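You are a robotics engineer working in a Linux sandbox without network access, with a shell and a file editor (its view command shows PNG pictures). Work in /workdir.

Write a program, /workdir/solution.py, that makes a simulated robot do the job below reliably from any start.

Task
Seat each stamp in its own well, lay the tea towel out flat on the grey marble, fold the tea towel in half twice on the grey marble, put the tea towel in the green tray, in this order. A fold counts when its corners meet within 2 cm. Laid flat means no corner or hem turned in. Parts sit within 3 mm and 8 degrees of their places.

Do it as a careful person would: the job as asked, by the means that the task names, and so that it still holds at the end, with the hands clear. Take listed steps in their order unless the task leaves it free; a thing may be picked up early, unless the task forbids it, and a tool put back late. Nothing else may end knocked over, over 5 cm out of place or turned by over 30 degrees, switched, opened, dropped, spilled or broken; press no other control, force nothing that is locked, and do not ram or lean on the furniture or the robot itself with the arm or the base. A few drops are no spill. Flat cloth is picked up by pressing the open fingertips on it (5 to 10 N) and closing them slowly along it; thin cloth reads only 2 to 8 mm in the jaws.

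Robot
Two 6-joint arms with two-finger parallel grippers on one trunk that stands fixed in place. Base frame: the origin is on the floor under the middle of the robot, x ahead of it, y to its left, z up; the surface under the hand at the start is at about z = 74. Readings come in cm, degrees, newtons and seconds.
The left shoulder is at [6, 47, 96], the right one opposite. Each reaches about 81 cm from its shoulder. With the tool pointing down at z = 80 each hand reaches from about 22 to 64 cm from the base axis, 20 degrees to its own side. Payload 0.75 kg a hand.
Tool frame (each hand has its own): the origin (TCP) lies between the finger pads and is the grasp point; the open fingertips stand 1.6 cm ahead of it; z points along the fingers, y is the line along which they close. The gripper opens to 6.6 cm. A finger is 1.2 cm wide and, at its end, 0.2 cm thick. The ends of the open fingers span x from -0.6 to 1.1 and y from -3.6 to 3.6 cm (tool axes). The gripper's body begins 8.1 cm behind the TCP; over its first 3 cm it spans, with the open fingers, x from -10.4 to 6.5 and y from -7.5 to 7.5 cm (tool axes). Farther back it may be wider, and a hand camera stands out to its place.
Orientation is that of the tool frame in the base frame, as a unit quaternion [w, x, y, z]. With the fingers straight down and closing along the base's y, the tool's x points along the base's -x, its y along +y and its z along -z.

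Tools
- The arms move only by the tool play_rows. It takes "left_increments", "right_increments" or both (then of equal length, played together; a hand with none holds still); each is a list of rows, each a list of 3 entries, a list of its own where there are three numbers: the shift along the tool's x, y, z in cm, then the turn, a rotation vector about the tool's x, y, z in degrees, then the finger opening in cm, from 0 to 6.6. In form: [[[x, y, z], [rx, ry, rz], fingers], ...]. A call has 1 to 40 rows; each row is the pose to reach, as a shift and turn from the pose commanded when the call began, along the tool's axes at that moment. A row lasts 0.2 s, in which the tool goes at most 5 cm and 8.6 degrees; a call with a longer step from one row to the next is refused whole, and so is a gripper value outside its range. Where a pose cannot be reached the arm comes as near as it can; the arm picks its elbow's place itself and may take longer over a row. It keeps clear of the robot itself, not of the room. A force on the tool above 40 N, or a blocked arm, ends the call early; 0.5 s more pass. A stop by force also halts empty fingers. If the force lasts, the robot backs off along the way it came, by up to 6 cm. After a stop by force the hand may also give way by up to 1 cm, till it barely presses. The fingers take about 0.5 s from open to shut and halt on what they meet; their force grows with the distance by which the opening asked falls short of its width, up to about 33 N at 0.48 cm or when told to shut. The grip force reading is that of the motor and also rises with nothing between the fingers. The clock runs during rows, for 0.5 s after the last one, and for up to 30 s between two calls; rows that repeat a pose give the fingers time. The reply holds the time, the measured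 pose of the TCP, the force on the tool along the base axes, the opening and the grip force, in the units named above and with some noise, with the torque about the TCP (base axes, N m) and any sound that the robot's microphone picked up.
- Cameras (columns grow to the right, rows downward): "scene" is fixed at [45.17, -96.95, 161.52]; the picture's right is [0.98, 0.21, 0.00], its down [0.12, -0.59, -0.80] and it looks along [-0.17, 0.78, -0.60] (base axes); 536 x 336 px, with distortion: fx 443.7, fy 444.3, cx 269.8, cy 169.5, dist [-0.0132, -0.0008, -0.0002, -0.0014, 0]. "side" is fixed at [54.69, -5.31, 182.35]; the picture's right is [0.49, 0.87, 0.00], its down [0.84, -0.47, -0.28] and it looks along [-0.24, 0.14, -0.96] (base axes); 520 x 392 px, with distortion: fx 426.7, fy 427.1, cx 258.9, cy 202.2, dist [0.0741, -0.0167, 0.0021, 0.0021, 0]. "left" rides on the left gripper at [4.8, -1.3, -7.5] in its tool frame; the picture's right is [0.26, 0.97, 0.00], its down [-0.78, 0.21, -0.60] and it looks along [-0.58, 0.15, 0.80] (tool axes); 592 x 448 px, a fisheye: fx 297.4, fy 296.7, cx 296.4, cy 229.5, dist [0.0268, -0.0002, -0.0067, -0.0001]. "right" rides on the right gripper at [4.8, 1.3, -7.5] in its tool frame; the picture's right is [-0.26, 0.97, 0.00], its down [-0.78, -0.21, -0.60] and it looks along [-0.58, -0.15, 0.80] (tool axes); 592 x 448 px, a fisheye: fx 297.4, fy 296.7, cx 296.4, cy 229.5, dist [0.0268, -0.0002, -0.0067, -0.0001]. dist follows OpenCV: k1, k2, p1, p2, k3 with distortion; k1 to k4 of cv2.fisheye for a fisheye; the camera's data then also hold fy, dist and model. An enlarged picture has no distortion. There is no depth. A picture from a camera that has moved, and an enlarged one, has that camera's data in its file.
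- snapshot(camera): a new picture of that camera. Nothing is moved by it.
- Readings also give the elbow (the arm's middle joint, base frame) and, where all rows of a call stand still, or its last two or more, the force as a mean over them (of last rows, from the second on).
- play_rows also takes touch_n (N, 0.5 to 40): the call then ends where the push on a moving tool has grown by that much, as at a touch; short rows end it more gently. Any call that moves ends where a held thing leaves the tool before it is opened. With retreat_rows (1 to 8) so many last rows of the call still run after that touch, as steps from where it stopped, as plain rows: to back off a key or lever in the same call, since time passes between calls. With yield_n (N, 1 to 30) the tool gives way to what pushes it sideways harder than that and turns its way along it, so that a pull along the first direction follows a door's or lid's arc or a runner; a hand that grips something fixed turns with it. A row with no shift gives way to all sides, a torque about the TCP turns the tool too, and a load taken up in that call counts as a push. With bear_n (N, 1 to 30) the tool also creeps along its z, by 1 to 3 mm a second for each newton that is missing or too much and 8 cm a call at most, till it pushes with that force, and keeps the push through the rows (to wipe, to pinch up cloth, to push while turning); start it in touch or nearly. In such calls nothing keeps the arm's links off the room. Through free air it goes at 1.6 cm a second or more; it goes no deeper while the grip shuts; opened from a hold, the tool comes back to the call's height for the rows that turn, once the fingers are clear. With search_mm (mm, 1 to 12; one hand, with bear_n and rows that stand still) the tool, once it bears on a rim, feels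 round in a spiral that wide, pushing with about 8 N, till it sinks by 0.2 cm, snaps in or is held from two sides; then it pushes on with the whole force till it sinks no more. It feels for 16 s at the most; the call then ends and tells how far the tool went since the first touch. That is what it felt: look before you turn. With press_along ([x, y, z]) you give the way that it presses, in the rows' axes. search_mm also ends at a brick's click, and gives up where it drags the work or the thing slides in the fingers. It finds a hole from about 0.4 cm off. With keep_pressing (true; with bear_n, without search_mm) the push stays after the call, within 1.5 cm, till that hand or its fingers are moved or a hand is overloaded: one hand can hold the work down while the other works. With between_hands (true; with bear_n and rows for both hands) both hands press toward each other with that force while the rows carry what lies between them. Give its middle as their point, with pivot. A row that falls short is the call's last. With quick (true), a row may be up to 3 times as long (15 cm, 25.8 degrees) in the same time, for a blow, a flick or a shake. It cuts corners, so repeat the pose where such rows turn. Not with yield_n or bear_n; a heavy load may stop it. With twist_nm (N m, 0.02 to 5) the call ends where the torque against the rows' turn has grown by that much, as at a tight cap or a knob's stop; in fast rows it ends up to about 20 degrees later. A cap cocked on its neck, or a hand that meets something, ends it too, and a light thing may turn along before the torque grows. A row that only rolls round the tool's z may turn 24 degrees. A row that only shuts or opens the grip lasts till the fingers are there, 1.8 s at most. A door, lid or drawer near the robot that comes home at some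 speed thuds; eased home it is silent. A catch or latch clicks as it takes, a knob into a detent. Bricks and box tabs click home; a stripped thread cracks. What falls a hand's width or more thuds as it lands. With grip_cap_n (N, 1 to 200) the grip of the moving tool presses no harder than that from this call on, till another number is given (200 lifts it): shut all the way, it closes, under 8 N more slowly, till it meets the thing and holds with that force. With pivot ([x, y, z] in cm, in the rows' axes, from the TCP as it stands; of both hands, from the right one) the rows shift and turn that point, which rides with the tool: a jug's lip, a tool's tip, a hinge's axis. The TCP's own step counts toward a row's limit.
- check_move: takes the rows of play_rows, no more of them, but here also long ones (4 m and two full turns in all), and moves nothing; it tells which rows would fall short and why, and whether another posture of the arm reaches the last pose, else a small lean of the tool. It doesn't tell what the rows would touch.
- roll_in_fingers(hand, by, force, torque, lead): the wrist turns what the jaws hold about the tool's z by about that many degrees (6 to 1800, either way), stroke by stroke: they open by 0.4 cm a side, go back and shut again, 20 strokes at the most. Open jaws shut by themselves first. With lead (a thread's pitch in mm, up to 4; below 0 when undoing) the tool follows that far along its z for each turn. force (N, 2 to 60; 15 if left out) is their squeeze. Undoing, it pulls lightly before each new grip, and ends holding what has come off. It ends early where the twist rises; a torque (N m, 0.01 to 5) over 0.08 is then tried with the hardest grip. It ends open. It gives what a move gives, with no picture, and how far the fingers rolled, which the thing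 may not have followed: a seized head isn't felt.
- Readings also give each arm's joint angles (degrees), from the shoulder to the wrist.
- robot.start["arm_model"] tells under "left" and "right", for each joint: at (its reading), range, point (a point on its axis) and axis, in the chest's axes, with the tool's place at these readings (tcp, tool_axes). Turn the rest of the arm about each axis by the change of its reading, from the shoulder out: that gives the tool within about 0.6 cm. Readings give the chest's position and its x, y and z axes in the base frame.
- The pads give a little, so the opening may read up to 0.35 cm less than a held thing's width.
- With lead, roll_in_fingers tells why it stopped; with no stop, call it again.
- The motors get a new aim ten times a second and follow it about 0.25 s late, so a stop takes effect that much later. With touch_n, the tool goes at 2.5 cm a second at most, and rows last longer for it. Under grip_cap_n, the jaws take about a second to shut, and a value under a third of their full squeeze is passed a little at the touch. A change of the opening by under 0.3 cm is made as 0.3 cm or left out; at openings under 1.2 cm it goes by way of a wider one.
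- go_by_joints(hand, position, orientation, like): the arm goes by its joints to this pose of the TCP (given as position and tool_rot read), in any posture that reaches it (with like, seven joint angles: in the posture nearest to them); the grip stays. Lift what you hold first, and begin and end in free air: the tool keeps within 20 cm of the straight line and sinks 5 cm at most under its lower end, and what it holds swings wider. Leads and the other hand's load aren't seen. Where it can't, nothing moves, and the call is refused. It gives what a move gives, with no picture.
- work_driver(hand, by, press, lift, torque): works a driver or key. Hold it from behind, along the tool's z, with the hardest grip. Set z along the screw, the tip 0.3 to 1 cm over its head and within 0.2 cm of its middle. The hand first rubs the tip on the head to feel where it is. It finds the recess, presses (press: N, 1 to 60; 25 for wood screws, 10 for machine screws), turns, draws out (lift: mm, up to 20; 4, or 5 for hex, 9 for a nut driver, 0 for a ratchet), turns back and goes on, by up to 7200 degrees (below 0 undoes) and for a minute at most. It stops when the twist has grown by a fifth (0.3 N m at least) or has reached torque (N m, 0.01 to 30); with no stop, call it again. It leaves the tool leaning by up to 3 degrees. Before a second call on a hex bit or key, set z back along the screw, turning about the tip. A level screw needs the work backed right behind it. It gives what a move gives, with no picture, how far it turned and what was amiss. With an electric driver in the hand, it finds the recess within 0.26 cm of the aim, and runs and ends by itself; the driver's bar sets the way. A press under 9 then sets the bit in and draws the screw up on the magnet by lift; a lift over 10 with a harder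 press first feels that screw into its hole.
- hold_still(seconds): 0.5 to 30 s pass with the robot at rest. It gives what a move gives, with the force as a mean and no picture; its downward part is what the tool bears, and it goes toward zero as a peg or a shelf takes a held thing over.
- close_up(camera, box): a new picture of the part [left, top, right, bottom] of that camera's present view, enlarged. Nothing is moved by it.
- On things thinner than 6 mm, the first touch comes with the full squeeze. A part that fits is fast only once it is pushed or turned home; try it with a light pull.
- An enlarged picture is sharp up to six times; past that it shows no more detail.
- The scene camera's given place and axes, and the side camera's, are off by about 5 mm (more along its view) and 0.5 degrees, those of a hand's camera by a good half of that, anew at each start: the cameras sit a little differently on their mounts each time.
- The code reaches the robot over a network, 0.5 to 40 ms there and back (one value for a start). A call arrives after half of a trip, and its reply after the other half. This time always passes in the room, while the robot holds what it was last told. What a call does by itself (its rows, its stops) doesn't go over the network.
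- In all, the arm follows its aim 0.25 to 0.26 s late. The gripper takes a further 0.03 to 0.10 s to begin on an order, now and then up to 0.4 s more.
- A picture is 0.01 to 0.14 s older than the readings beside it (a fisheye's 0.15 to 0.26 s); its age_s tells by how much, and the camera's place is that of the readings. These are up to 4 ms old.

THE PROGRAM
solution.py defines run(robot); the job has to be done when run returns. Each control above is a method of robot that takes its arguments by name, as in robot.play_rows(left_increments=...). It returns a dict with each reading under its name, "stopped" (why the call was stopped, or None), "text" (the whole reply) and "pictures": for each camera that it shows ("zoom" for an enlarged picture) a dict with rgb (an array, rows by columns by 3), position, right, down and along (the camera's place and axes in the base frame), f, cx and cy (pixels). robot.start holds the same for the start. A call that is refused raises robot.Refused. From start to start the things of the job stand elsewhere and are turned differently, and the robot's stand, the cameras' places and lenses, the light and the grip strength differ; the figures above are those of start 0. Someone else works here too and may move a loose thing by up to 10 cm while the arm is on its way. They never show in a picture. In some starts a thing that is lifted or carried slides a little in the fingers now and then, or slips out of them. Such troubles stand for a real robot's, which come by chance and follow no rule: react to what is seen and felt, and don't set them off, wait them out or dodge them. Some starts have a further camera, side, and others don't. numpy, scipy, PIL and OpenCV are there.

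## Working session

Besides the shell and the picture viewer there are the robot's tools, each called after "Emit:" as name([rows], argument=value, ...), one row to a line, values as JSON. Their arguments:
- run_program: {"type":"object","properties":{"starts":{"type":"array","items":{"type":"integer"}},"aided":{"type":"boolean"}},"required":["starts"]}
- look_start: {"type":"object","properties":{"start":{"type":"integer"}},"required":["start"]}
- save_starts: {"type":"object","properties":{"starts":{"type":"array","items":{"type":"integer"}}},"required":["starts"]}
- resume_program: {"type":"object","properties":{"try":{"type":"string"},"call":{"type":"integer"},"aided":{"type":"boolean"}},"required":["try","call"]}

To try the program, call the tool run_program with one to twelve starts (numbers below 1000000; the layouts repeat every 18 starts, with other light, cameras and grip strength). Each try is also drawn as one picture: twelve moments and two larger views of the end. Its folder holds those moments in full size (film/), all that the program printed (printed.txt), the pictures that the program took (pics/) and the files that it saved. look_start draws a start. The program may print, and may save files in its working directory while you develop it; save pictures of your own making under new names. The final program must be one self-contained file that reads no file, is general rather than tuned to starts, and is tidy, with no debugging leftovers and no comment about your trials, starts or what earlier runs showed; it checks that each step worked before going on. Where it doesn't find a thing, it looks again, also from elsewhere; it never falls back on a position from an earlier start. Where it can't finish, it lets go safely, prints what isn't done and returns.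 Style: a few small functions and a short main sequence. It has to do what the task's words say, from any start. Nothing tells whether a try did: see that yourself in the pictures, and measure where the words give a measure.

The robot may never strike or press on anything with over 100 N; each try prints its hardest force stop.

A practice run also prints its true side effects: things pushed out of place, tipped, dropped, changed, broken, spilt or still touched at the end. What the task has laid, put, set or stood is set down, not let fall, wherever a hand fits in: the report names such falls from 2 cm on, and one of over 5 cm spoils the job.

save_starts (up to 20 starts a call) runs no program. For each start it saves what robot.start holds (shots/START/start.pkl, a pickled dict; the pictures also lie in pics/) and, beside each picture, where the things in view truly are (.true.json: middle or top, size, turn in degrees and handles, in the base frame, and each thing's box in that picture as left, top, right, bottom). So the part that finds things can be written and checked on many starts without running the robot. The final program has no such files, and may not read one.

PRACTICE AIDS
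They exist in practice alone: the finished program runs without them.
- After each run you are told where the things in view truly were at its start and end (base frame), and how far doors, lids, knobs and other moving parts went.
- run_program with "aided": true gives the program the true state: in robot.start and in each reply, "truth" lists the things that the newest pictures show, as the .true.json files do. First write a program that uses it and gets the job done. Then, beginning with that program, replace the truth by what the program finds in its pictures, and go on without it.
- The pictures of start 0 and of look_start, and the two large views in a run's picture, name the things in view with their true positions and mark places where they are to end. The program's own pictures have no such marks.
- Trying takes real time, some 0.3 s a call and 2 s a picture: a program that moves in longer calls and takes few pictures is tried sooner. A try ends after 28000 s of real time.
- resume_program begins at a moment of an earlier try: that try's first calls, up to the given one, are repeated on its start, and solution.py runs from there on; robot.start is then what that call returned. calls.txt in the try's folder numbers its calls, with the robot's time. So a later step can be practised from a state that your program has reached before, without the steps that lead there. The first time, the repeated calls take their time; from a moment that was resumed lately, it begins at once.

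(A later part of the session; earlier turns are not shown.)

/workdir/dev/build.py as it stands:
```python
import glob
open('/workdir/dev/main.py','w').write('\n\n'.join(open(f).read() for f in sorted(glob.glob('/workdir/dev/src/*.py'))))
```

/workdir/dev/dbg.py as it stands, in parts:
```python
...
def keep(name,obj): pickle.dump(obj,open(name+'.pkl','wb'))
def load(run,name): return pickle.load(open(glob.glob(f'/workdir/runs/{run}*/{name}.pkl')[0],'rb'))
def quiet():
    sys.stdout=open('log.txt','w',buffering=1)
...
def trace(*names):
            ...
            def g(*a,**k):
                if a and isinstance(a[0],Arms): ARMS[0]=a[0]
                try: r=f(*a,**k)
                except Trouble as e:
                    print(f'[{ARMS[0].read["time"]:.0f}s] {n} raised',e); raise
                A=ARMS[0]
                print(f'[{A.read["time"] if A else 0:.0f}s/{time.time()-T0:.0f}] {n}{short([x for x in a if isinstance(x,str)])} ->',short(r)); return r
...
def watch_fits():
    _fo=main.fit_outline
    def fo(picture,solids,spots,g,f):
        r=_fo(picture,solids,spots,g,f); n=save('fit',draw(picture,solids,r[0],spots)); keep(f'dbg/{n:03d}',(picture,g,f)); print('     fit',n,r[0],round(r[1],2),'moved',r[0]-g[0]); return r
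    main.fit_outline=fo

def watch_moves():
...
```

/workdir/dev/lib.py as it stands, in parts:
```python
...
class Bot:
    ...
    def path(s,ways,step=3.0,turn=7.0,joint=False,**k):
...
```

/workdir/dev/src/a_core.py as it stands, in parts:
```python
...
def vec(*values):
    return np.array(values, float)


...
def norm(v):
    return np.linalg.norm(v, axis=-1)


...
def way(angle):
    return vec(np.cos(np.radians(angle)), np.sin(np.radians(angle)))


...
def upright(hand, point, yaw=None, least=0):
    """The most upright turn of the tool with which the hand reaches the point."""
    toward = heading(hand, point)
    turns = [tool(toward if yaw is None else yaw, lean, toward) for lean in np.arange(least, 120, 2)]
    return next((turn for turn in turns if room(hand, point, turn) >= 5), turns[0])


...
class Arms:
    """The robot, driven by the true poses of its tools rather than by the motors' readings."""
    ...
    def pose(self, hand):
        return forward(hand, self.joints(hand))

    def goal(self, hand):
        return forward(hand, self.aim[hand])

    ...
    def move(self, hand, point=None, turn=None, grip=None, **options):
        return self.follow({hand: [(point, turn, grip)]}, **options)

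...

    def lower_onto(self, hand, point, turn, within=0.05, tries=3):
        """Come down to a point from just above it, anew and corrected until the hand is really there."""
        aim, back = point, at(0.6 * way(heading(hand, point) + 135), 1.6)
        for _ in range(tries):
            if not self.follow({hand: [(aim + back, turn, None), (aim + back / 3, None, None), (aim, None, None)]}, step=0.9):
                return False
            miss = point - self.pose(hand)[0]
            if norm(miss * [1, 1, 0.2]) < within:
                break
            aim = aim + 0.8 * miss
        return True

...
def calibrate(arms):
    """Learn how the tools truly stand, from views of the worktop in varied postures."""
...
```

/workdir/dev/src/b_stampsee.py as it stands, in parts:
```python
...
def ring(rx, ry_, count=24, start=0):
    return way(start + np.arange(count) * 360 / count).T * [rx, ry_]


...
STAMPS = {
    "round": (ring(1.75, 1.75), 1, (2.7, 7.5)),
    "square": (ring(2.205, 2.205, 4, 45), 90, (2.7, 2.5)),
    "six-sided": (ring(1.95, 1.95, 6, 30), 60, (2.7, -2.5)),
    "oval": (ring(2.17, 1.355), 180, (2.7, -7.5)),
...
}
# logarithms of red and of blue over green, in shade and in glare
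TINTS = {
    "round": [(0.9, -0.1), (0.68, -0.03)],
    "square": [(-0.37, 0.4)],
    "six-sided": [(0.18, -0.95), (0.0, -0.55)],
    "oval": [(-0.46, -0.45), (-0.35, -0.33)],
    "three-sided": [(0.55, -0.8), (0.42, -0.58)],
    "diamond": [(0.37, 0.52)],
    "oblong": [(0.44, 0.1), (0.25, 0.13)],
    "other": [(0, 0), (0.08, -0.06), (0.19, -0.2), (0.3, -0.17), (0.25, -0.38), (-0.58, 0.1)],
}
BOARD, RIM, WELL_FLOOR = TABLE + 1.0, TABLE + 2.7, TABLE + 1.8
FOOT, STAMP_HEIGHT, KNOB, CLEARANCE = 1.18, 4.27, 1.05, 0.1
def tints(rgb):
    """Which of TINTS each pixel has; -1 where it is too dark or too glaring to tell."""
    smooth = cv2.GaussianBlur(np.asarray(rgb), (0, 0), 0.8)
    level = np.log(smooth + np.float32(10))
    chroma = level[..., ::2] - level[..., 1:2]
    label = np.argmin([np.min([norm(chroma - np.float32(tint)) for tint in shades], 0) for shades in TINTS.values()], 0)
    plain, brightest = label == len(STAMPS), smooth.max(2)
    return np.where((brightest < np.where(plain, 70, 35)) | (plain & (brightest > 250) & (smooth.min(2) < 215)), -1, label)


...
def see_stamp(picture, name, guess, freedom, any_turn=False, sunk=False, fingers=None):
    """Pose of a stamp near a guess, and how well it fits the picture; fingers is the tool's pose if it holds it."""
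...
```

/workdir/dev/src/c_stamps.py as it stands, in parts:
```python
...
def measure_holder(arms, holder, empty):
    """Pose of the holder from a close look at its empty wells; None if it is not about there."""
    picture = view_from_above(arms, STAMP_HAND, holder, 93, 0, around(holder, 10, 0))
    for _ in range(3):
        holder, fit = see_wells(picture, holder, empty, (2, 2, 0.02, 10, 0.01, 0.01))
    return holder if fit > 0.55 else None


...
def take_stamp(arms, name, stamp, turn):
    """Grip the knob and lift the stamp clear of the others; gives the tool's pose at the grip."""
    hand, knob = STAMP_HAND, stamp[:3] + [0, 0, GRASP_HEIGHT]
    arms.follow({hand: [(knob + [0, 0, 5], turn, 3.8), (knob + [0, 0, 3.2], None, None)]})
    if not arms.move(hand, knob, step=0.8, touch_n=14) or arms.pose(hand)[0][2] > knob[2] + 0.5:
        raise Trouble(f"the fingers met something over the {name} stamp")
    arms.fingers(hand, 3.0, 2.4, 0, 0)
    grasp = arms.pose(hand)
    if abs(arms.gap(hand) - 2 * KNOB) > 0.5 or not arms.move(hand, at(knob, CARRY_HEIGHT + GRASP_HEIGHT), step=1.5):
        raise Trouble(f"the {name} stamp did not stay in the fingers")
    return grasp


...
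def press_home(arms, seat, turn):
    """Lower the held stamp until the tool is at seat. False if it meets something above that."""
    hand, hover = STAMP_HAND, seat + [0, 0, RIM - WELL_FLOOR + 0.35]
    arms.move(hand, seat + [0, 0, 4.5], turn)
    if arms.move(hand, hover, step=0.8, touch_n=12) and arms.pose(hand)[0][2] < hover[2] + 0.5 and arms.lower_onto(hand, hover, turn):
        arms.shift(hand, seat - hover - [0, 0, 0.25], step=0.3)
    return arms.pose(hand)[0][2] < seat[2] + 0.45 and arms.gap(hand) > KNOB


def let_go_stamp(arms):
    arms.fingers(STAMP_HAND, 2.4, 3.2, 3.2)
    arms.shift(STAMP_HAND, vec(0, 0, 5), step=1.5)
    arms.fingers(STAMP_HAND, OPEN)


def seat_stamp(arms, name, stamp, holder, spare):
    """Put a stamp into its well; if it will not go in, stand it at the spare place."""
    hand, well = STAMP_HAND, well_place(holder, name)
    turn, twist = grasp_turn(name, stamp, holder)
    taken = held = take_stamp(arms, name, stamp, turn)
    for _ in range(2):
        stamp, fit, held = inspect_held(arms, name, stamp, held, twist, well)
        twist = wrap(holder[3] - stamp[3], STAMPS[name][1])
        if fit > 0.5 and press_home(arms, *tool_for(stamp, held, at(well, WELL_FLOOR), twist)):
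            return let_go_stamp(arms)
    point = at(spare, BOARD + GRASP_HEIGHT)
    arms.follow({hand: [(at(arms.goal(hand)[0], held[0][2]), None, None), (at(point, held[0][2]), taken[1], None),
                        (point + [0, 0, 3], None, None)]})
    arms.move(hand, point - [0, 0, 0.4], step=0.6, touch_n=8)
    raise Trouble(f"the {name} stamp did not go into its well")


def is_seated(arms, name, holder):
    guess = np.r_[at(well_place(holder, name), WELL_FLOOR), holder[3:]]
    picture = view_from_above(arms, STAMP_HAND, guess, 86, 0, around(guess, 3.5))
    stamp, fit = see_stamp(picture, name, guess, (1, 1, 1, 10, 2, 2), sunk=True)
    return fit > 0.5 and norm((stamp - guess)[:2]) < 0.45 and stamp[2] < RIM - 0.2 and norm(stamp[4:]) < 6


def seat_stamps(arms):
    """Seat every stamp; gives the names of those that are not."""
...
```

View /tmp/a.png

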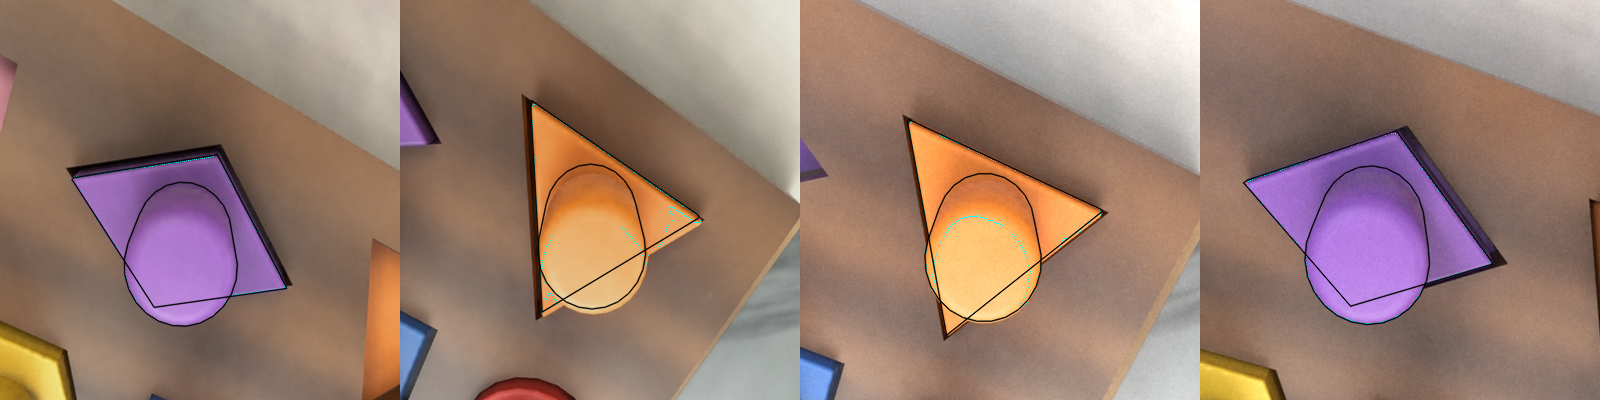

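```bash
cd /workdir/dev; python3 - <<'E'
s=open('/tmp/b.py').read().replace('> SH *','> 0.55 *')
s=s.replace('''    chroma = level[..., ::2] - level[..., 1:2]
''','''    brightest = smooth.max(2)
    chroma = (level[..., ::2] - level[..., 1:2]) * np.interp(brightest, (200, 245), (1, 1.4))[..., None]
''').replace("    plain, brightest = label == len(STAMPS), smooth.max(2)\n","    plain = label == len(STAMPS)\n")
s=s.replace('''    "round": (ring(1.75, 1.75), 1, (2.7, 7.5)),
''','''    "oblong": (ring(1.71, 2.99, 4, 45), 180, (-2.8, -6.4)),
    "three-sided": (ring(2.485, 2.485, 3), 120, (-3.1, 6.2)),
    "round": (ring(1.75, 1.75), 1, (2.7, 7.5)),
''').replace('''    "three-sided": (ring(2.485, 2.485, 3), 120, (-3.1, 6.2)),
    "diamond": (ring(1.68, 2.58, 4), 180, (-2.8, 0)),
    "oblong": (ring(1.71, 2.99, 4, 45), 180, (-2.8, -6.4)),
''','''    "diamond": (ring(1.68, 2.58, 4), 180, (-2.8, 0)),
''')
a=s.index('TINTS = {'); b=s.index('BOARD, RIM')
s=s[:a]+'''TINTS = {
    "oblong": [(0.44, 0.1), (0.25, 0.13)],
    "three-sided": [(0.55, -0.8), (0.4, -0.58)],
    "round": [(0.9, -0.1), (0.7, -0.03)],
    "square": [(-0.37, 0.4)],
    "six-sided": [(0.18, -0.95), (0.0, -0.55)],
    "oval": [(-0.46, -0.45), (-0.35, -0.33)],
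    "diamond": [(0.37, 0.52)],
    "other": [(0, 0), (0.08, -0.06), (0.19, -0.2), (0.3, -0.17), (0.25, -0.38), (-0.58, 0.1)],
}
'''+s[b:]
open('src/b_stampsee.py','w').write(s)

s=open('src/a_core.py').read()
s=s.replace('''    def lower_onto(self''','''    def sink(self, hand, point, give=0.55):
        """Go down to a point in stages. False if the hand is held up on the way."""
        start = self.goal(hand)[0]
        stages = max(1, int(np.ceil(norm(point - start) / 1.8)))
        for share in np.arange(1, stages + 1) / stages:
            if not self.move(hand, start + share * (point - start), step=0.7) or self.pose(hand)[0][2] > self.goal(hand)[0][2] + give:
                return False
        return True

    def lower_onto(self''')
open('src/a_core.py','w').write(s)

s=open('src/c_stamps.py').read()
s=s.replace("if not arms.move(hand, knob, step=0.8, touch_n=14) or arms.pose(hand)[0][2] > knob[2] + 0.5:","if not arms.sink(hand, knob):")
s=s.replace("if arms.move(hand, hover, step=0.8, touch_n=12) and arms.pose(hand)[0][2] < hover[2] + 0.5 and arms.lower_onto(hand, hover, turn):","if arms.sink(hand, hover) and arms.lower_onto(hand, hover, turn):")
s=s.replace("arms.move(hand, point - [0, 0, 0.4], step=0.6, touch_n=8)","arms.sink(hand, point - [0, 0, 0.3])")
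s=s.replace("stamp[2] < RIM - 0.2","stamp[2] < WELL_FLOOR + 0.5").replace("(1, 1, 1, 10, 2, 2), sunk","(1, 1, 1, 10, 1, 1), sunk")
s=s.replace("return holder if fit > 0.55 else None","return holder if fit > 0.5 else None")
s=s.replace('''            let_go_stamp(arms)
    return todo''','''            let_go_stamp(arms)
            holder = None
    return todo''')
open('src/c_stamps.py','w').write(s)
E
python3 build.py; cat > t1.py <<'E'
from dbg import *
import re
for run in('020_start1','020_start3'):
    L=open(f'../runs/{run}/log.txt').read().split('\n'); r=[]
    for i,l in enumerate(L):
        m=re.search(r'(is_seated|measure_stamp)\((.*?)\)',l)
        if not m: continue
        n=int(L[i-1].split()[1]); pic,g,f=pickle.load(open(f'../runs/{run}/dbg/{n:03d}.pkl','rb'))
        p,q=main.see_stamp(pic,m[2],g[0],(1,1,1,10,1,1),sunk=m[1]=='is_seated'); r.append(f'{m[1][0]} {m[2][:4]} {p[2]-g[0][2]:.2f} {q:.2f}')
    print(' | '.join(r))
E
python3 t1.py
cat > /workdir/solution.py <<'E'
import sys; sys.path.insert(0,'/workdir/dev')
from dbg import *
def run(robot):
    quiet(); watch_fits(); watch_moves(); trace('calibrate','find_holder','loose_stamps','measure_stamp','grasp_turn','take_stamp','is_seated','seat_stamps')
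    a=Arms(robot); main.calibrate(a); keep('err',a.error)
    try: main.seat_stamps(a)
    except Trouble as t: print(t)
    p=vec(30,-30,100); a.move('right',p,upright('right',p))
E
```

```text
m roun -0.11 1.00 | i roun 0.16 1.00 | m squa -0.16 1.00 | i squa 0.09 1.00 | m six- 0.00 1.00 | i six- 0.22 1.00 | m oval 0.06 1.00 | m thre -0.10 1.00 | m diam -0.33 1.00 | i diam 0.13 1.00 | m oblo 0.07 1.00 | i oblo 0.14 1.00 | m oval 0.13 1.00 | i oval 0.10 1.00 | m thre -0.14 1.00 | i thre 0.21 0.76
m roun -0.03 1.00 | i roun 0.15 1.00 | m squa -0.06 1.00 | i squa 0.12 1.00 | m six- -0.13 1.00 | i six- 0.16 1.00 | m oval -0.02 1.00 | i oval 0.11 1.00 | m thre -0.00 1.00 | i thre 0.34 1.00 | m diam -0.03 1.00 | i diam 0.22 1.00
```

Emit:
run_program(starts=[20,25,26,31,35,47])

```text
start 20: the program ran to its end; ended at 310 s after 244 calls; force stops 0; side effects: none; picture: runs/021_start20/film.png
truly, at the start (base frame, cm): round biscuit stamp middle [28.0, -18.7, 77.2], turned -90.0 degrees; square biscuit stamp middle [40.8, -17.9, 77.2], turned -83.0 degrees; six-sided biscuit stamp middle [29.8, -11.9, 77.2], turned -71.0 degrees; oval biscuit stamp middle [35.8, -2.7, 77.2], turned -148.0 degrees; three-sided biscuit stamp middle [35.0, -19.1, 77.2], turned -125.0 degrees; diamond biscuit stamp middle [28.0, -4.3, 77.2], turned -120.0 degrees; oblong biscuit stamp middle [41.3, -6.9, 77.2], turned -108.0 degrees; tea towel middle [37.9, 28.4, 75.8], its own corners [[39.0, 15.1, 74.1], [43.9, 29.3, 74.1], [32.1, 39.6, 74.1], [32.9, 31.1, 76.6]], 20% lying open; grey marble top [41.0, 25.0, 74.0], turned -90.0 degrees; towel tray top [39.6, 56.6, 74.4], turned -78.0 degrees; drying board middle [40.5, -11.5, 74.5], turned -90.0 degrees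; stamp holder middle [50.8, -11.5, 75.8], turned -90.0 degrees; green tray middle [39.6, 56.6, 75.1], turned -78.0 degrees; skinning box front clip middle [37.0, -25.1, 74.6], turned to 0.0 degrees (shut 0.0, open 90.0); skinning box lid middle [37.0, -32.5, 75.7], turned -180.0 degrees; skinning box right clip middle [26.7, -32.5, 74.6], turned to 0.0 degrees (shut 0.0, open 90.0)
truly, at the end (base frame, cm): round biscuit stamp middle [53.6, -3.9, 78.0], turned -60.0 degrees; square biscuit stamp middle [53.5, -9.0, 78.0], turned -90.0 degrees; six-sided biscuit stamp middle [53.7, -14.0, 78.0], turned -90.0 degrees; oval biscuit stamp middle [53.6, -18.8, 78.0], turned -91.0 degrees; three-sided biscuit stamp middle [48.5, -5.2, 78.0], turned -90.0 degrees; diamond biscuit stamp middle [48.1, -11.4, 78.0], turned -90.0 degrees; oblong biscuit stamp middle [48.2, -17.8, 78.0], turned -90.0 degrees; tea towel middle [37.9, 28.4, 75.8], its own corners [[39.0, 15.1, 74.1], [43.9, 29.3, 74.1], [32.1, 39.6, 74.1], [32.9, 31.1, 76.6]], 20% lying open; grey marble top [41.0, 25.0, 74.0], turned -90.0 degrees; towel tray top [39.6, 56.6, 74.4], turned -78.0 degrees; skinning box right clip middle [26.7, -32.5, 74.6], turned to 0.0 degrees (shut 0.0, open 90.0); skinning box lid middle [37.0, -32.5, 75.7], turned -180.0 degrees; skinning box front clip middle [37.0, -25.1, 74.6], turned to 0.0 degrees (shut 0.0, open 90.0); skinning box back clip middle [37.0, -39.9, 74.6], turned to 0.0 degrees (shut 0.0, open 90.0); skinning box left clip middle [47.3, -32.5, 74.6], turned to 0.0 degrees (shut 0.0, open 90.0); green tray middle [39.6, 56.6, 75.1], turned -78.0 degrees
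truly, parts that move: skinning box front clip turns from 0 (shut) to 90 (open) degrees: 0 at the start, 0 to 0 on the way, 0 at the end; skinning box right clip turns from 0 (shut) to 90 (open) degrees: 0 at the start, 0 to 0 on the way, 0 at the end; skinning box back clip turns from 0 (shut) to 90 (open) degrees: 0 at the start, 0 to 0 on the way, 0 at the end; skinning box left clip turns from 0 (shut) to 90 (open) degrees: 0 at the start, 0 to 0 on the way, 0 at the end

start 25: the program ran to its end; ended at 292 s after 234 calls; force stops 0; side effects: none; picture: runs/021_start25/film.png
truly, at the start (base frame, cm): round biscuit stamp middle [28.0, -28.7, 77.2], turned -90.0 degrees; square biscuit stamp middle [34.5, -14.3, 77.2], turned -65.0 degrees; six-sided biscuit stamp middle [41.8, -15.2, 77.2], turned -96.0 degrees; oval biscuit stamp middle [32.7, -20.8, 77.2], turned 84.0 degrees; three-sided biscuit stamp middle [35.0, -29.1, 77.2], turned -125.0 degrees; diamond biscuit stamp middle [28.0, -14.3, 77.2], turned -120.0 degrees; oblong biscuit stamp middle [41.0, -28.0, 77.2], turned 81.0 degrees; tea towel middle [42.4, 16.1, 76.2], its own corners [[42.5, 2.0, 74.1], [48.3, 15.3, 74.1], [36.4, 26.2, 74.1], [38.7, 16.0, 78.1]], 20% lying open; grey marble top [41.0, 15.0, 74.0], turned -90.0 degrees; towel tray top [40.4, 47.6, 74.4], turned -89.0 degrees; drying board middle [40.5, -21.5, 74.5], turned -90.0 degrees; stamp holder middle [50.8, -21.5, 75.8], turned -90.0 degrees; skinning box front clip middle [37.0, -35.1, 74.6], turned to 0.0 degrees (shut 0.0, open 90.0); skinning box lid middle [37.0, -42.5, 75.7], turned -180.0 degrees; skinning box right clip middle [26.7, -42.5, 74.6], turned to 0.0 degrees (shut 0.0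, open 90.0); skinning box left clip middle [47.3, -42.5, 74.6], turned to 0.0 degrees (shut 0.0, open 90.0)
truly, at the end (base frame, cm): round biscuit stamp middle [53.4, -14.1, 78.0], turned -89.0 degrees; square biscuit stamp middle [53.5, -19.1, 78.0], turned -90.0 degrees; six-sided biscuit stamp middle [53.5, -24.1, 78.0], turned -90.0 degrees; oval biscuit stamp middle [53.5, -29.0, 78.0], turned 93.0 degrees; three-sided biscuit stamp middle [48.3, -15.3, 78.0], turned -90.0 degrees; diamond biscuit stamp middle [48.0, -21.7, 78.0], turned -90.0 degrees; oblong biscuit stamp middle [48.0, -28.0, 78.0], turned 90.0 degrees; tea towel middle [42.4, 16.1, 76.2], its own corners [[42.5, 2.0, 74.1], [48.3, 15.3, 74.1], [36.4, 26.2, 74.1], [38.7, 16.0, 78.1]], 20% lying open; grey marble top [41.0, 15.0, 74.0], turned -90.0 degrees; towel tray top [40.4, 47.6, 74.4], turned -89.0 degrees; skinning box front clip middle [37.0, -35.1, 74.6], turned to 0.0 degrees (shut 0.0, open 90.0); skinning box right clip middle [26.7, -42.5, 74.6], turned to 0.0 degrees (shut 0.0, open 90.0); drying board middle [40.5, -21.5, 74.5], turned -90.0 degrees; skinning box lid middle [37.0, -42.5, 75.7], turned -180.0 degrees; skinning box back clip middle [37.0, -49.9, 74.6], turned to 0.0 degrees (shut 0.0, open 90.0); blue thrust collar middle [27.0, 72.0, 74.6], turned -90.0 degrees
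truly, parts that move: skinning box front clip turns from 0 (shut) to 90 (open) degrees: 0 at the start, 0 to 0 on the way, 0 at the end; skinning box right clip turns from 0 (shut) to 90 (open) degrees: 0 at the start, 0 to 0 on the way, 0 at the end; skinning box left clip turns from 0 (shut) to 90 (open) degrees: 0 at the start, 0 to 0 on the way, 0 at the end; skinning box back clip turns from 0 (shut) to 90 (open) degrees: 0 at the start, 0 to 0 on the way, 0 at the end

start 26: the program ran to its end; ended at 440 s after 350 calls; force stops 0; side effects: none; picture: runs/021_start26/film.png
truly, at the start (base frame, cm): round biscuit stamp middle [28.0, -38.7, 77.2], turned -90.0 degrees; square biscuit stamp middle [34.5, -24.3, 77.2], turned -65.0 degrees; six-sided biscuit stamp middle [28.0, -31.5, 77.2], turned -75.0 degrees; oval biscuit stamp middle [34.5, -31.5, 77.2], turned -40.0 degrees; three-sided biscuit stamp middle [35.0, -39.1, 77.2], turned -125.0 degrees; diamond biscuit stamp middle [28.0, -24.3, 77.2], turned -120.0 degrees; oblong biscuit stamp middle [40.7, -27.4, 77.2], turned 66.0 degrees; tea towel middle [36.1, 6.6, 76.0], its own corners [[38.2, -7.8, 74.1], [41.7, 5.4, 74.1], [28.4, 16.1, 74.1], [32.7, 9.0, 77.0]], 21% lying open; grey marble top [41.0, 5.0, 74.0], turned -90.0 degrees; towel tray top [40.8, 36.4, 74.4], turned -88.0 degrees; drying board middle [40.5, -31.5, 74.5], turned -90.0 degrees; stamp holder middle [50.8, -31.5, 75.8], turned -90.0 degrees; skinning box front clip middle [37.0, -45.1, 74.6], turned to 0.0 degrees (shut 0.0, open 90.0); skinning box lid middle [37.0, -52.5, 75.7], turned -180.0 degrees; skinning box right clip middle [26.7, -52.5, 74.6], turned to 0.0 degrees (shut 0.0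, open 90.0); skinning box left clip middle [47.3, -52.5, 74.6], turned to 0.0 degrees (shut 0.0, open 90.0)
truly, at the end (base frame, cm): round biscuit stamp middle [53.7, -23.9, 78.0], turned -91.0 degrees; square biscuit stamp middle [53.6, -29.1, 78.0], turned -90.0 degrees; six-sided biscuit stamp middle [53.7, -34.0, 78.0], turned -90.0 degrees; oval biscuit stamp middle [53.7, -39.0, 78.0], turned -90.0 degrees; three-sided biscuit stamp middle [48.6, -25.3, 78.0], turned -90.0 degrees; diamond biscuit stamp middle [48.2, -31.5, 78.0], turned -90.0 degrees; oblong biscuit stamp middle [48.2, -37.8, 78.0], turned 90.0 degrees; tea towel middle [36.1, 6.6, 76.0], its own corners [[38.2, -7.8, 74.1], [41.7, 5.4, 74.1], [28.4, 16.1, 74.1], [32.7, 9.0, 77.0]], 21% lying open; grey marble top [41.0, 5.0, 74.0], turned -90.0 degrees; towel tray top [40.8, 36.4, 74.4], turned -88.0 degrees; drying board middle [40.5, -31.5, 74.5], turned -90.0 degrees; blue thrust collar middle [27.0, 62.0, 74.6], turned -90.0 degrees; feed auger middle [27.0, 67.5, 75.6], turned -90.0 degrees; skinning box front clip middle [37.0, -45.1, 74.6], turned to 0.0 degrees (shut 0.0, open 90.0); stamp holder middle [50.9, -31.5, 75.8], turned -90.0 degrees; burr ring middle [28.0, 74.0, 75.4], turned -90.0 degrees
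truly, parts that move: skinning box front clip turns from 0 (shut) to 90 (open) degrees: 0 at the start, 0 to 0 on the way, 0 at the end; skinning box right clip turns from 0 (shut) to 90 (open) degrees: 0 at the start, 0 to 0 on the way, 0 at the end; skinning box left clip turns from 0 (shut) to 90 (open) degrees: 0 at the start, 0 to 0 on the way, 0 at the end; skinning box back clip turns from 0 (shut) to 90 (open) degrees: 0 at the start, 0 to 0 on the way, 0 at the end

start 31: the program ran to its end; ended at 287 s after 234 calls; force stops 0; side effects: none; picture: runs/021_start31/film.png
truly, at the start (base frame, cm): round biscuit stamp middle [28.0, -28.7, 77.2], turned -90.0 degrees; square biscuit stamp middle [34.5, -14.3, 77.2], turned -65.0 degrees; six-sided biscuit stamp middle [40.4, -13.6, 77.2], turned 109.0 degrees; oval biscuit stamp middle [34.5, -21.5, 77.2], turned -40.0 degrees; three-sided biscuit stamp middle [35.0, -29.1, 77.2], turned -125.0 degrees; diamond biscuit stamp middle [28.0, -14.3, 77.2], turned -120.0 degrees; oblong biscuit stamp middle [40.7, -21.5, 77.2], turned -80.0 degrees; tea towel middle [41.3, 16.9, 75.7], its own corners [[40.6, 2.8, 74.1], [47.1, 16.2, 74.1], [35.8, 28.5, 74.1], [44.8, 20.7, 77.6]], 21% lying open; grey marble top [41.0, 15.0, 74.0], turned -90.0 degrees; towel tray top [40.9, 48.0, 74.4], turned -95.0 degrees; drying board middle [40.5, -21.5, 74.5], turned -90.0 degrees; stamp holder middle [50.8, -21.5, 75.8], turned -90.0 degrees; skinning box front clip middle [37.0, -35.1, 74.6], turned to 0.0 degrees (shut 0.0, open 90.0); skinning box lid middle [37.0, -42.5, 75.7], turned -180.0 degrees; skinning box right clip middle [26.7, -42.5, 74.6], turned to 0.0 degrees (shut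 0.0, open 90.0); skinning box left clip middle [47.3, -42.5, 74.6], turned to 0.0 degrees (shut 0.0, open 90.0)
truly, at the end (base frame, cm): round biscuit stamp middle [53.3, -14.1, 78.0], turned -90.0 degrees; square biscuit stamp middle [53.3, -19.0, 78.0], turned -90.0 degrees; six-sided biscuit stamp middle [53.2, -24.0, 78.0], turned 90.0 degrees; oval biscuit stamp middle [53.3, -29.2, 78.0], turned -90.0 degrees; three-sided biscuit stamp middle [48.1, -15.4, 78.0], turned -90.0 degrees; diamond biscuit stamp middle [47.8, -21.6, 78.0], turned -90.0 degrees; oblong biscuit stamp middle [47.7, -27.9, 78.0], turned -90.0 degrees; tea towel middle [41.3, 16.9, 75.7], its own corners [[40.6, 2.8, 74.1], [47.1, 16.2, 74.1], [35.8, 28.5, 74.1], [44.8, 20.7, 77.6]], 21% lying open; grey marble top [41.0, 15.0, 74.0], turned -90.0 degrees; towel tray top [40.9, 48.0, 74.4], turned -95.0 degrees; skinning box front clip middle [37.0, -35.1, 74.6], turned to 0.0 degrees (shut 0.0, open 90.0); skinning box right clip middle [26.7, -42.5, 74.6], turned to 0.0 degrees (shut 0.0, open 90.0); drying board middle [40.5, -21.5, 74.5], turned -90.0 degrees; skinning box lid middle [37.0, -42.5, 75.7], turned -180.0 degrees; stamp holder middle [50.7, -21.6, 75.8], turned -90.0 degrees; skinning box back clip middle [37.0, -49.9, 74.6], turned to 0.0 degrees (shut 0.0, open 90.0)
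truly, parts that move: skinning box front clip turns from 0 (shut) to 90 (open) degrees: 0 at the start, 0 to 0 on the way, 0 at the end; skinning box right clip turns from 0 (shut) to 90 (open) degrees: 0 at the start, 0 to 0 on the way, 0 at the end; skinning box left clip turns from 0 (shut) to 90 (open) degrees: 0 at the start, 0 to 0 on the way, 0 at the end; skinning box back clip turns from 0 (shut) to 90 (open) degrees: 0 at the start, 0 to 0 on the way, 0 at the end

start 35: the program ran to its end; ended at 328 s after 258 calls; force stops 0; side effects: none; picture: runs/021_start35/film.png
truly, at the start (base frame, cm): round biscuit stamp middle [28.0, -28.7, 77.2], turned -90.0 degrees; square biscuit stamp middle [35.9, -11.6, 77.2], turned -72.0 degrees; six-sided biscuit stamp middle [32.0, -20.7, 77.2], turned -94.0 degrees; oval biscuit stamp middle [41.4, -28.2, 77.2], turned 171.0 degrees; three-sided biscuit stamp middle [35.0, -29.1, 77.2], turned -125.0 degrees; diamond biscuit stamp middle [28.0, -14.3, 77.2], turned -120.0 degrees; oblong biscuit stamp middle [38.9, -22.0, 77.2], turned 153.0 degrees; tea towel middle [34.9, 23.1, 75.9], its own corners [[37.4, 9.1, 74.1], [41.1, 23.6, 74.2], [27.9, 33.9, 74.1], [30.0, 25.8, 76.5]], 21% lying open; grey marble top [41.0, 15.0, 74.0], turned -90.0 degrees; towel tray top [39.2, 48.5, 74.4], turned -94.0 degrees; drying board middle [40.5, -21.5, 74.5], turned -90.0 degrees; stamp holder middle [50.8, -21.5, 75.8], turned -90.0 degrees; skinning box front clip middle [37.0, -35.1, 74.6], turned to 0.0 degrees (shut 0.0, open 90.0); skinning box lid middle [37.0, -42.5, 75.7], turned -180.0 degrees; skinning box right clip middle [26.7, -42.5, 74.6], turned to 0.0 degrees (shut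 0.0, open 90.0); green tray middle [39.2, 48.5, 75.1], turned -94.0 degrees
truly, at the end (base frame, cm): round biscuit stamp middle [53.6, -13.9, 78.0], turned -91.0 degrees; square biscuit stamp middle [53.7, -18.9, 78.0], turned -90.0 degrees; six-sided biscuit stamp middle [53.7, -23.9, 78.0], turned -90.0 degrees; oval biscuit stamp middle [53.7, -28.9, 78.0], turned 90.0 degrees; three-sided biscuit stamp middle [48.6, -15.3, 78.0], turned -90.0 degrees; diamond biscuit stamp middle [48.1, -21.4, 78.0], turned -90.0 degrees; oblong biscuit stamp middle [48.2, -27.8, 78.0], turned 90.0 degrees; tea towel middle [34.9, 23.1, 75.9], its own corners [[37.4, 9.1, 74.1], [41.1, 23.6, 74.2], [27.9, 33.9, 74.1], [30.0, 25.8, 76.5]], 21% lying open; grey marble top [41.0, 15.0, 74.0], turned -90.0 degrees; towel tray top [39.2, 48.5, 74.4], turned -94.0 degrees; skinning box front clip middle [37.0, -35.1, 74.6], turned to 0.0 degrees (shut 0.0, open 90.0); skinning box right clip middle [26.7, -42.5, 74.6], turned to 0.0 degrees (shut 0.0, open 90.0); drying board middle [40.5, -21.5, 74.5], turned -90.0 degrees; skinning box lid middle [37.0, -42.5, 75.7], turned -180.0 degrees; blue thrust collar middle [27.0, 72.0, 74.6], turned -90.0 degrees; stamp holder middle [50.9, -21.4, 75.8], turned -90.0 degrees
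truly, parts that move: skinning box front clip turns from 0 (shut) to 90 (open) degrees: 0 at the start, 0 to 0 on the way, 0 at the end; skinning box right clip turns from 0 (shut) to 90 (open) degrees: 0 at the start, 0 to 0 on the way, 0 at the end; skinning box back clip turns from 0 (shut) to 90 (open) degrees: 0 at the start, 0 to 0 on the way, 0 at the end; skinning box left clip turns from 0 (shut) to 90 (open) degrees: 0 at the start, 0 to 0 on the way, 0 at the end

start 47: the program ran to its end; ended at 316 s after 248 calls; force stops 0; side effects: none; picture: runs/021_start47/film.png
truly, at the start (base frame, cm): round biscuit stamp middle [27.8, -30.9, 77.2], turned 30.0 degrees; square biscuit stamp middle [35.4, -16.0, 77.2], turned -8.0 degrees; six-sided biscuit stamp middle [28.0, -21.5, 77.2], turned -75.0 degrees; oval biscuit stamp middle [33.9, -26.2, 77.2], turned -84.0 degrees; three-sided biscuit stamp middle [40.7, -30.3, 77.2], turned 64.0 degrees; diamond biscuit stamp middle [29.0, -14.8, 77.2], turned 111.0 degrees; oblong biscuit stamp middle [41.6, -20.2, 77.2], turned -113.0 degrees; tea towel middle [36.1, 17.8, 76.0], its own corners [[37.5, 4.4, 74.1], [41.8, 17.6, 74.1], [28.6, 26.4, 74.1], [32.1, 16.2, 77.8]], 20% lying open; grey marble top [41.0, 15.0, 74.0], turned -90.0 degrees; towel tray top [40.5, 49.0, 74.4], turned -88.0 degrees; drying board middle [40.5, -21.5, 74.5], turned -90.0 degrees; stamp holder middle [50.8, -21.5, 75.8], turned -90.0 degrees; skinning box front clip middle [37.0, -35.1, 74.6], turned to 0.0 degrees (shut 0.0, open 90.0); skinning box lid middle [37.0, -42.5, 75.7], turned -180.0 degrees; skinning box right clip middle [26.7, -42.5, 74.6], turned to 0.0 degrees (shut 0.0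, open 90.0); skinning box left clip middle [47.3, -42.5, 74.6], turned to 0.0 degrees (shut 0.0, open 90.0)
truly, at the end (base frame, cm): round biscuit stamp middle [53.4, -14.0, 78.0], turned 30.0 degrees; square biscuit stamp middle [53.4, -19.1, 78.0], turned 1.0 degrees; six-sided biscuit stamp middle [53.4, -24.0, 78.0], turned -90.0 degrees; oval biscuit stamp middle [53.5, -29.0, 78.0], turned -91.0 degrees; three-sided biscuit stamp middle [47.2, -14.7, 78.0], turned 30.0 degrees; diamond biscuit stamp middle [47.9, -21.6, 78.0], turned 91.0 degrees; oblong biscuit stamp middle [48.0, -28.0, 78.0], turned -90.0 degrees; tea towel middle [36.1, 17.8, 76.0], its own corners [[37.5, 4.4, 74.1], [41.8, 17.6, 74.1], [28.6, 26.4, 74.1], [32.1, 16.2, 77.8]], 20% lying open; grey marble top [41.0, 15.0, 74.0], turned -90.0 degrees; towel tray top [40.5, 49.0, 74.4], turned -88.0 degrees; skinning box front clip middle [37.0, -35.1, 74.6], turned to 0.0 degrees (shut 0.0, open 90.0); skinning box right clip middle [26.7, -42.5, 74.6], turned to 0.0 degrees (shut 0.0, open 90.0); drying board middle [40.5, -21.5, 74.5], turned -90.0 degrees; skinning box lid middle [37.0, -42.5, 75.7], turned -180.0 degrees; stamp holder middle [50.8, -21.5, 75.8], turned -90.0 degrees; blue thrust collar middle [27.0, 72.0, 74.6], turned -90.0 degrees
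truly, parts that move: skinning box front clip turns from 0 (shut) to 90 (open) degrees: 0 at the start, 0 to 0 on the way, 0 at the end; skinning box right clip turns from 0 (shut) to 90 (open) degrees: 0 at the start, 0 to 0 on the way, 0 at the end; skinning box left clip turns from 0 (shut) to 90 (open) degrees: 0 at the start, 0 to 0 on the way, 0 at the end; skinning box back clip turns from 0 (shut) to 90 (open) degrees: 0 at the start, 0 to 0 on the way, 0 at the end
```

```bash
cd /workdir; for d in runs/021_*; do echo "== $d $(grep -c 'is_seated.*True' $d/log.txt) $(tail -1 $d/log.txt)"; grep "press_home False\|is_seated.*False\|note\|again" $d/log.txt | cut -c1-220; done
```

```text
== runs/021_start20 7 [307s/448] seat_stamps() -> ()
     press_home False [0.12 0.04 0.82] [-8.5, -7.1, 14.6]
== runs/021_start25 7 [289s/424] seat_stamps() -> ()
== runs/021_start26 7 [437s/618] seat_stamps() -> ()
the three-sided stamp was not seen standing where it was expected; looking again
     press_home False [0.18 0.07 0.74] [0.1, -0.2, 17.1]
     press_home False [0.16 0.09 0.55] [-2.6, 0.7, 16.2]
     press_home False [ 0.22 -0.17  0.77] [-2.4, 0.2, 17.8]
     press_home False [ 0.13 -0.02  0.53] [-3.4, -0.9, 18.5]
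     press_home False [ 0.12 -0.03  0.58] [-3.5, -1.3, 19.3]
the diamond stamp did not go into its well; looking again
     press_home False [0.3  0.11 0.76] [0.4, 0.1, 17.5]
== runs/021_start31 7 [284s/426] seat_stamps() -> ()
== runs/021_start35 7 [325s/469] seat_stamps() -> ()
     press_home False [0.09 0.03 0.74] [-5.0, -1.6, 21.4]
     press_home False [0.36 0.15 0.97] [4.9, 2.7, 20.1]
== runs/021_start47 7 [313s/450] seat_stamps() -> ()
     press_home False [ 0.07 -0.04  0.55] [-8.2, -5.1, 9.1]
```

```bash
cd /workdir
for s in 26 35; do grep -B4 -A1 "press_home False\|again" runs/021_start$s/log.txt | grep -v "^--\|grasp_turn" | cut -c1-170 | head -48; echo; done; python3 -c "
import pickle;import numpy as np;np.set_printoptions(precision=2,suppress=True)
for s in(20,25,26,31,35,47): print(s,pickle.load(open(f'runs/021_start{s}/err.pkl','rb'))['right'])"
```

```text
     fit 10 [ 50.98 -31.7   76.61  -0.18   0.01   0.  ] 0.99 moved [ 0. -0. -0.  0.  0.  0.]
[96s/147] find_holder() -> [ 50.98 -31.7   76.61  -0.18   0.01   0.  ]
     fit 11 [ 34.57 -38.93  75.     0.     0.     0.  ] 0.0 moved [0. 0. 0. 0. 0. 0.]
[101s] measure_stamp raised the three-sided stamp was not seen standing where it was expected
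the three-sided stamp was not seen standing where it was expected; looking again
     fit 12 [ 50.99 -31.68  76.65  -0.17   0.     0.  ] 0.99 moved [ 0.19  0.32 -0.05 -0.16  0.    0.  ]
[138s/206] take_stamp(round) -> ([ 28.05 -38.83  78.39], R)
     fit 17 [ 51.17 -24.43  80.93  -1.8    0.1   -0.05] 0.9 moved [-0.14  0.07  0.04 -1.02  0.    0.01]
     lower_onto miss [ 0.06  0.09 -0.03] 1.98
     press_home False [0.18 0.07 0.74] [0.1, -0.2, 17.1]
     fit 18 [ 51.37 -24.59  80.84   2.14  -0.02   0.09] 0.93 moved [ 0.06 -0.01  0.15  4.52  0.16 -0.03]
[185s/274] take_stamp(square) -> ([ 34.57 -24.48  78.18], R)
     fit 25 [ 51.14 -29.29  80.88  -0.6    0.07   0.15] 0.91 moved [-0.06  0.07 -0.11 -0.52 -0.03  0.04]
     lower_onto miss [0.07 0.09 0.01] 1.94
     press_home False [0.16 0.09 0.55] [-2.6, 0.7, 16.2]
     fit 26 [ 51.21 -29.39  80.74  -0.36   0.01   0.43] 0.92 moved [-0.02  0.02  0.   -0.1  -0.01  0.05]
[231s/345] take_stamp(six-sided) -> ([ 28.04 -31.63  78.31], R)
     fit 33 [ 51.17 -34.02  80.84   0.64  -0.15   0.02] 0.91 moved [-0.09  0.1   0.02  0.97 -0.04  0.02]
     lower_onto miss [ 0.02 -0.14  0.1 ] 1.98
     press_home False [ 0.22 -0.17  0.77] [-2.4, 0.2, 17.8]
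     fit 34 [ 51.23 -34.18  80.72   0.01  -0.09   0.17] 0.91 moved [-0.02 -0.01 -0.    0.3  -0.05  0.03]
[312s/456] take_stamp(diamond) -> ([ 28.05 -24.51  78.39], R)
     fit 48 [ 45.95 -31.74  80.87 179.12  -0.05  -0.14] 0.85 moved [-0.    0.09 -0.03 -0.67 -0.01  0.07]
     lower_onto miss [-0.04  0.06 -0.03] 1.94
     press_home False [ 0.13 -0.02  0.53] [-3.4, -0.9, 18.5]
     fit 49 [ 45.77 -31.89  80.86 179.39  -0.26   0.31] 0.88 moved [-0.09 -0.02  0.09 -0.07 -0.04  0.13]
     lower_onto miss [-0.03  0.02  0.06] 1.94
     press_home False [ 0.12 -0.03  0.58] [-3.5, -1.3, 19.3]
the diamond stamp did not go into its well; looking again
     fit 50 [ 51.04 -31.71  76.69  -0.35  -0.    -0.  ] 1.0 moved [-0.22 -0.08 -0.01 -0.01 -0.   -0.  ]
[370s/529] take_stamp(three-sided) -> ([ 40.99 -38.5   78.35], R)
     fit 55 [ 45.62 -25.99  81.02 119.74   0.28  -0.02] 0.94 moved [-0.08 -0.09 -0.01  0.1   0.03  0.09]
     lower_onto miss [0.01 0.13 0.01] 1.98
     press_home False [0.3  0.11 0.76] [0.4, 0.1, 17.5]
     fit 56 [ 45.7  -25.85  80.78 120.04   0.05   0.26] 0.93 moved [0.02 0.06 0.09 0.18 0.04 0.11]

[71s/102] take_stamp(oblong) -> ([ 38.92 -22.27  78.13], R)
     fit 6 [ 45.77 -28.51  80.89  -0.47  -0.18   0.01] 1.0 moved [ 0.13 -0.09  0.02 -0.22  0.04  0.02]
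     lower_onto miss [ 0.02  0.08 -0.11] 1.97
     press_home False [0.09 0.03 0.74] [-5.0, -1.6, 21.4]
     fit 7 [ 45.61 -28.44  80.83   0.58  -0.02  -0.05] 0.84 moved [0.02 0.01 0.02 0.72 0.02 0.03]
[294s/426] take_stamp(diamond) -> ([ 27.91 -14.4   78.22], R)
     fit 49 [ 45.65 -22.36  80.99 179.32  -0.29   0.14] 1.0 moved [ 0.    0.    0.07 -0.57 -0.03  0.13]
     lower_onto miss [ 0.06 -0.03 -0.1 ] 1.97
     press_home False [0.36 0.15 0.97] [4.9, 2.7, 20.1]
     fit 50 [ 45.75 -22.2   80.92 180.04  -0.18   0.17] 1.0 moved [ 0.    0.    0.03  0.11 -0.03  0.12]

20 [ 0.19 -0.36  0.64 -0.27 -1.27  2.02 -0.31  0.06  0.67  0.07 -0.21  0.01]
25 [-1.43  0.08 -0.52  2.71  0.89 -1.44  0.35  0.11 -0.45 -0.35  0.05 -0.01]
26 [ 0.26 -0.02  0.26 -1.27 -0.78 -0.2  -0.03  0.18 -0.28  0.09 -0.25 -0.  ]
31 [ 1.26  0.83 -1.28 -4.2   2.09  1.28 -0.12  0.06  0.48  0.02 -0.08  0.01]
35 [-0.25 -0.48  0.78  0.62 -0.42 -0.8   0.03 -0.04 -0.1   0.31 -0.3  -0.  ]
47 [ 0.77  0.11  0.11 -2.54 -0.07  2.45 -0.28 -0.31  0.09  0.06  0.05  0.01]
```

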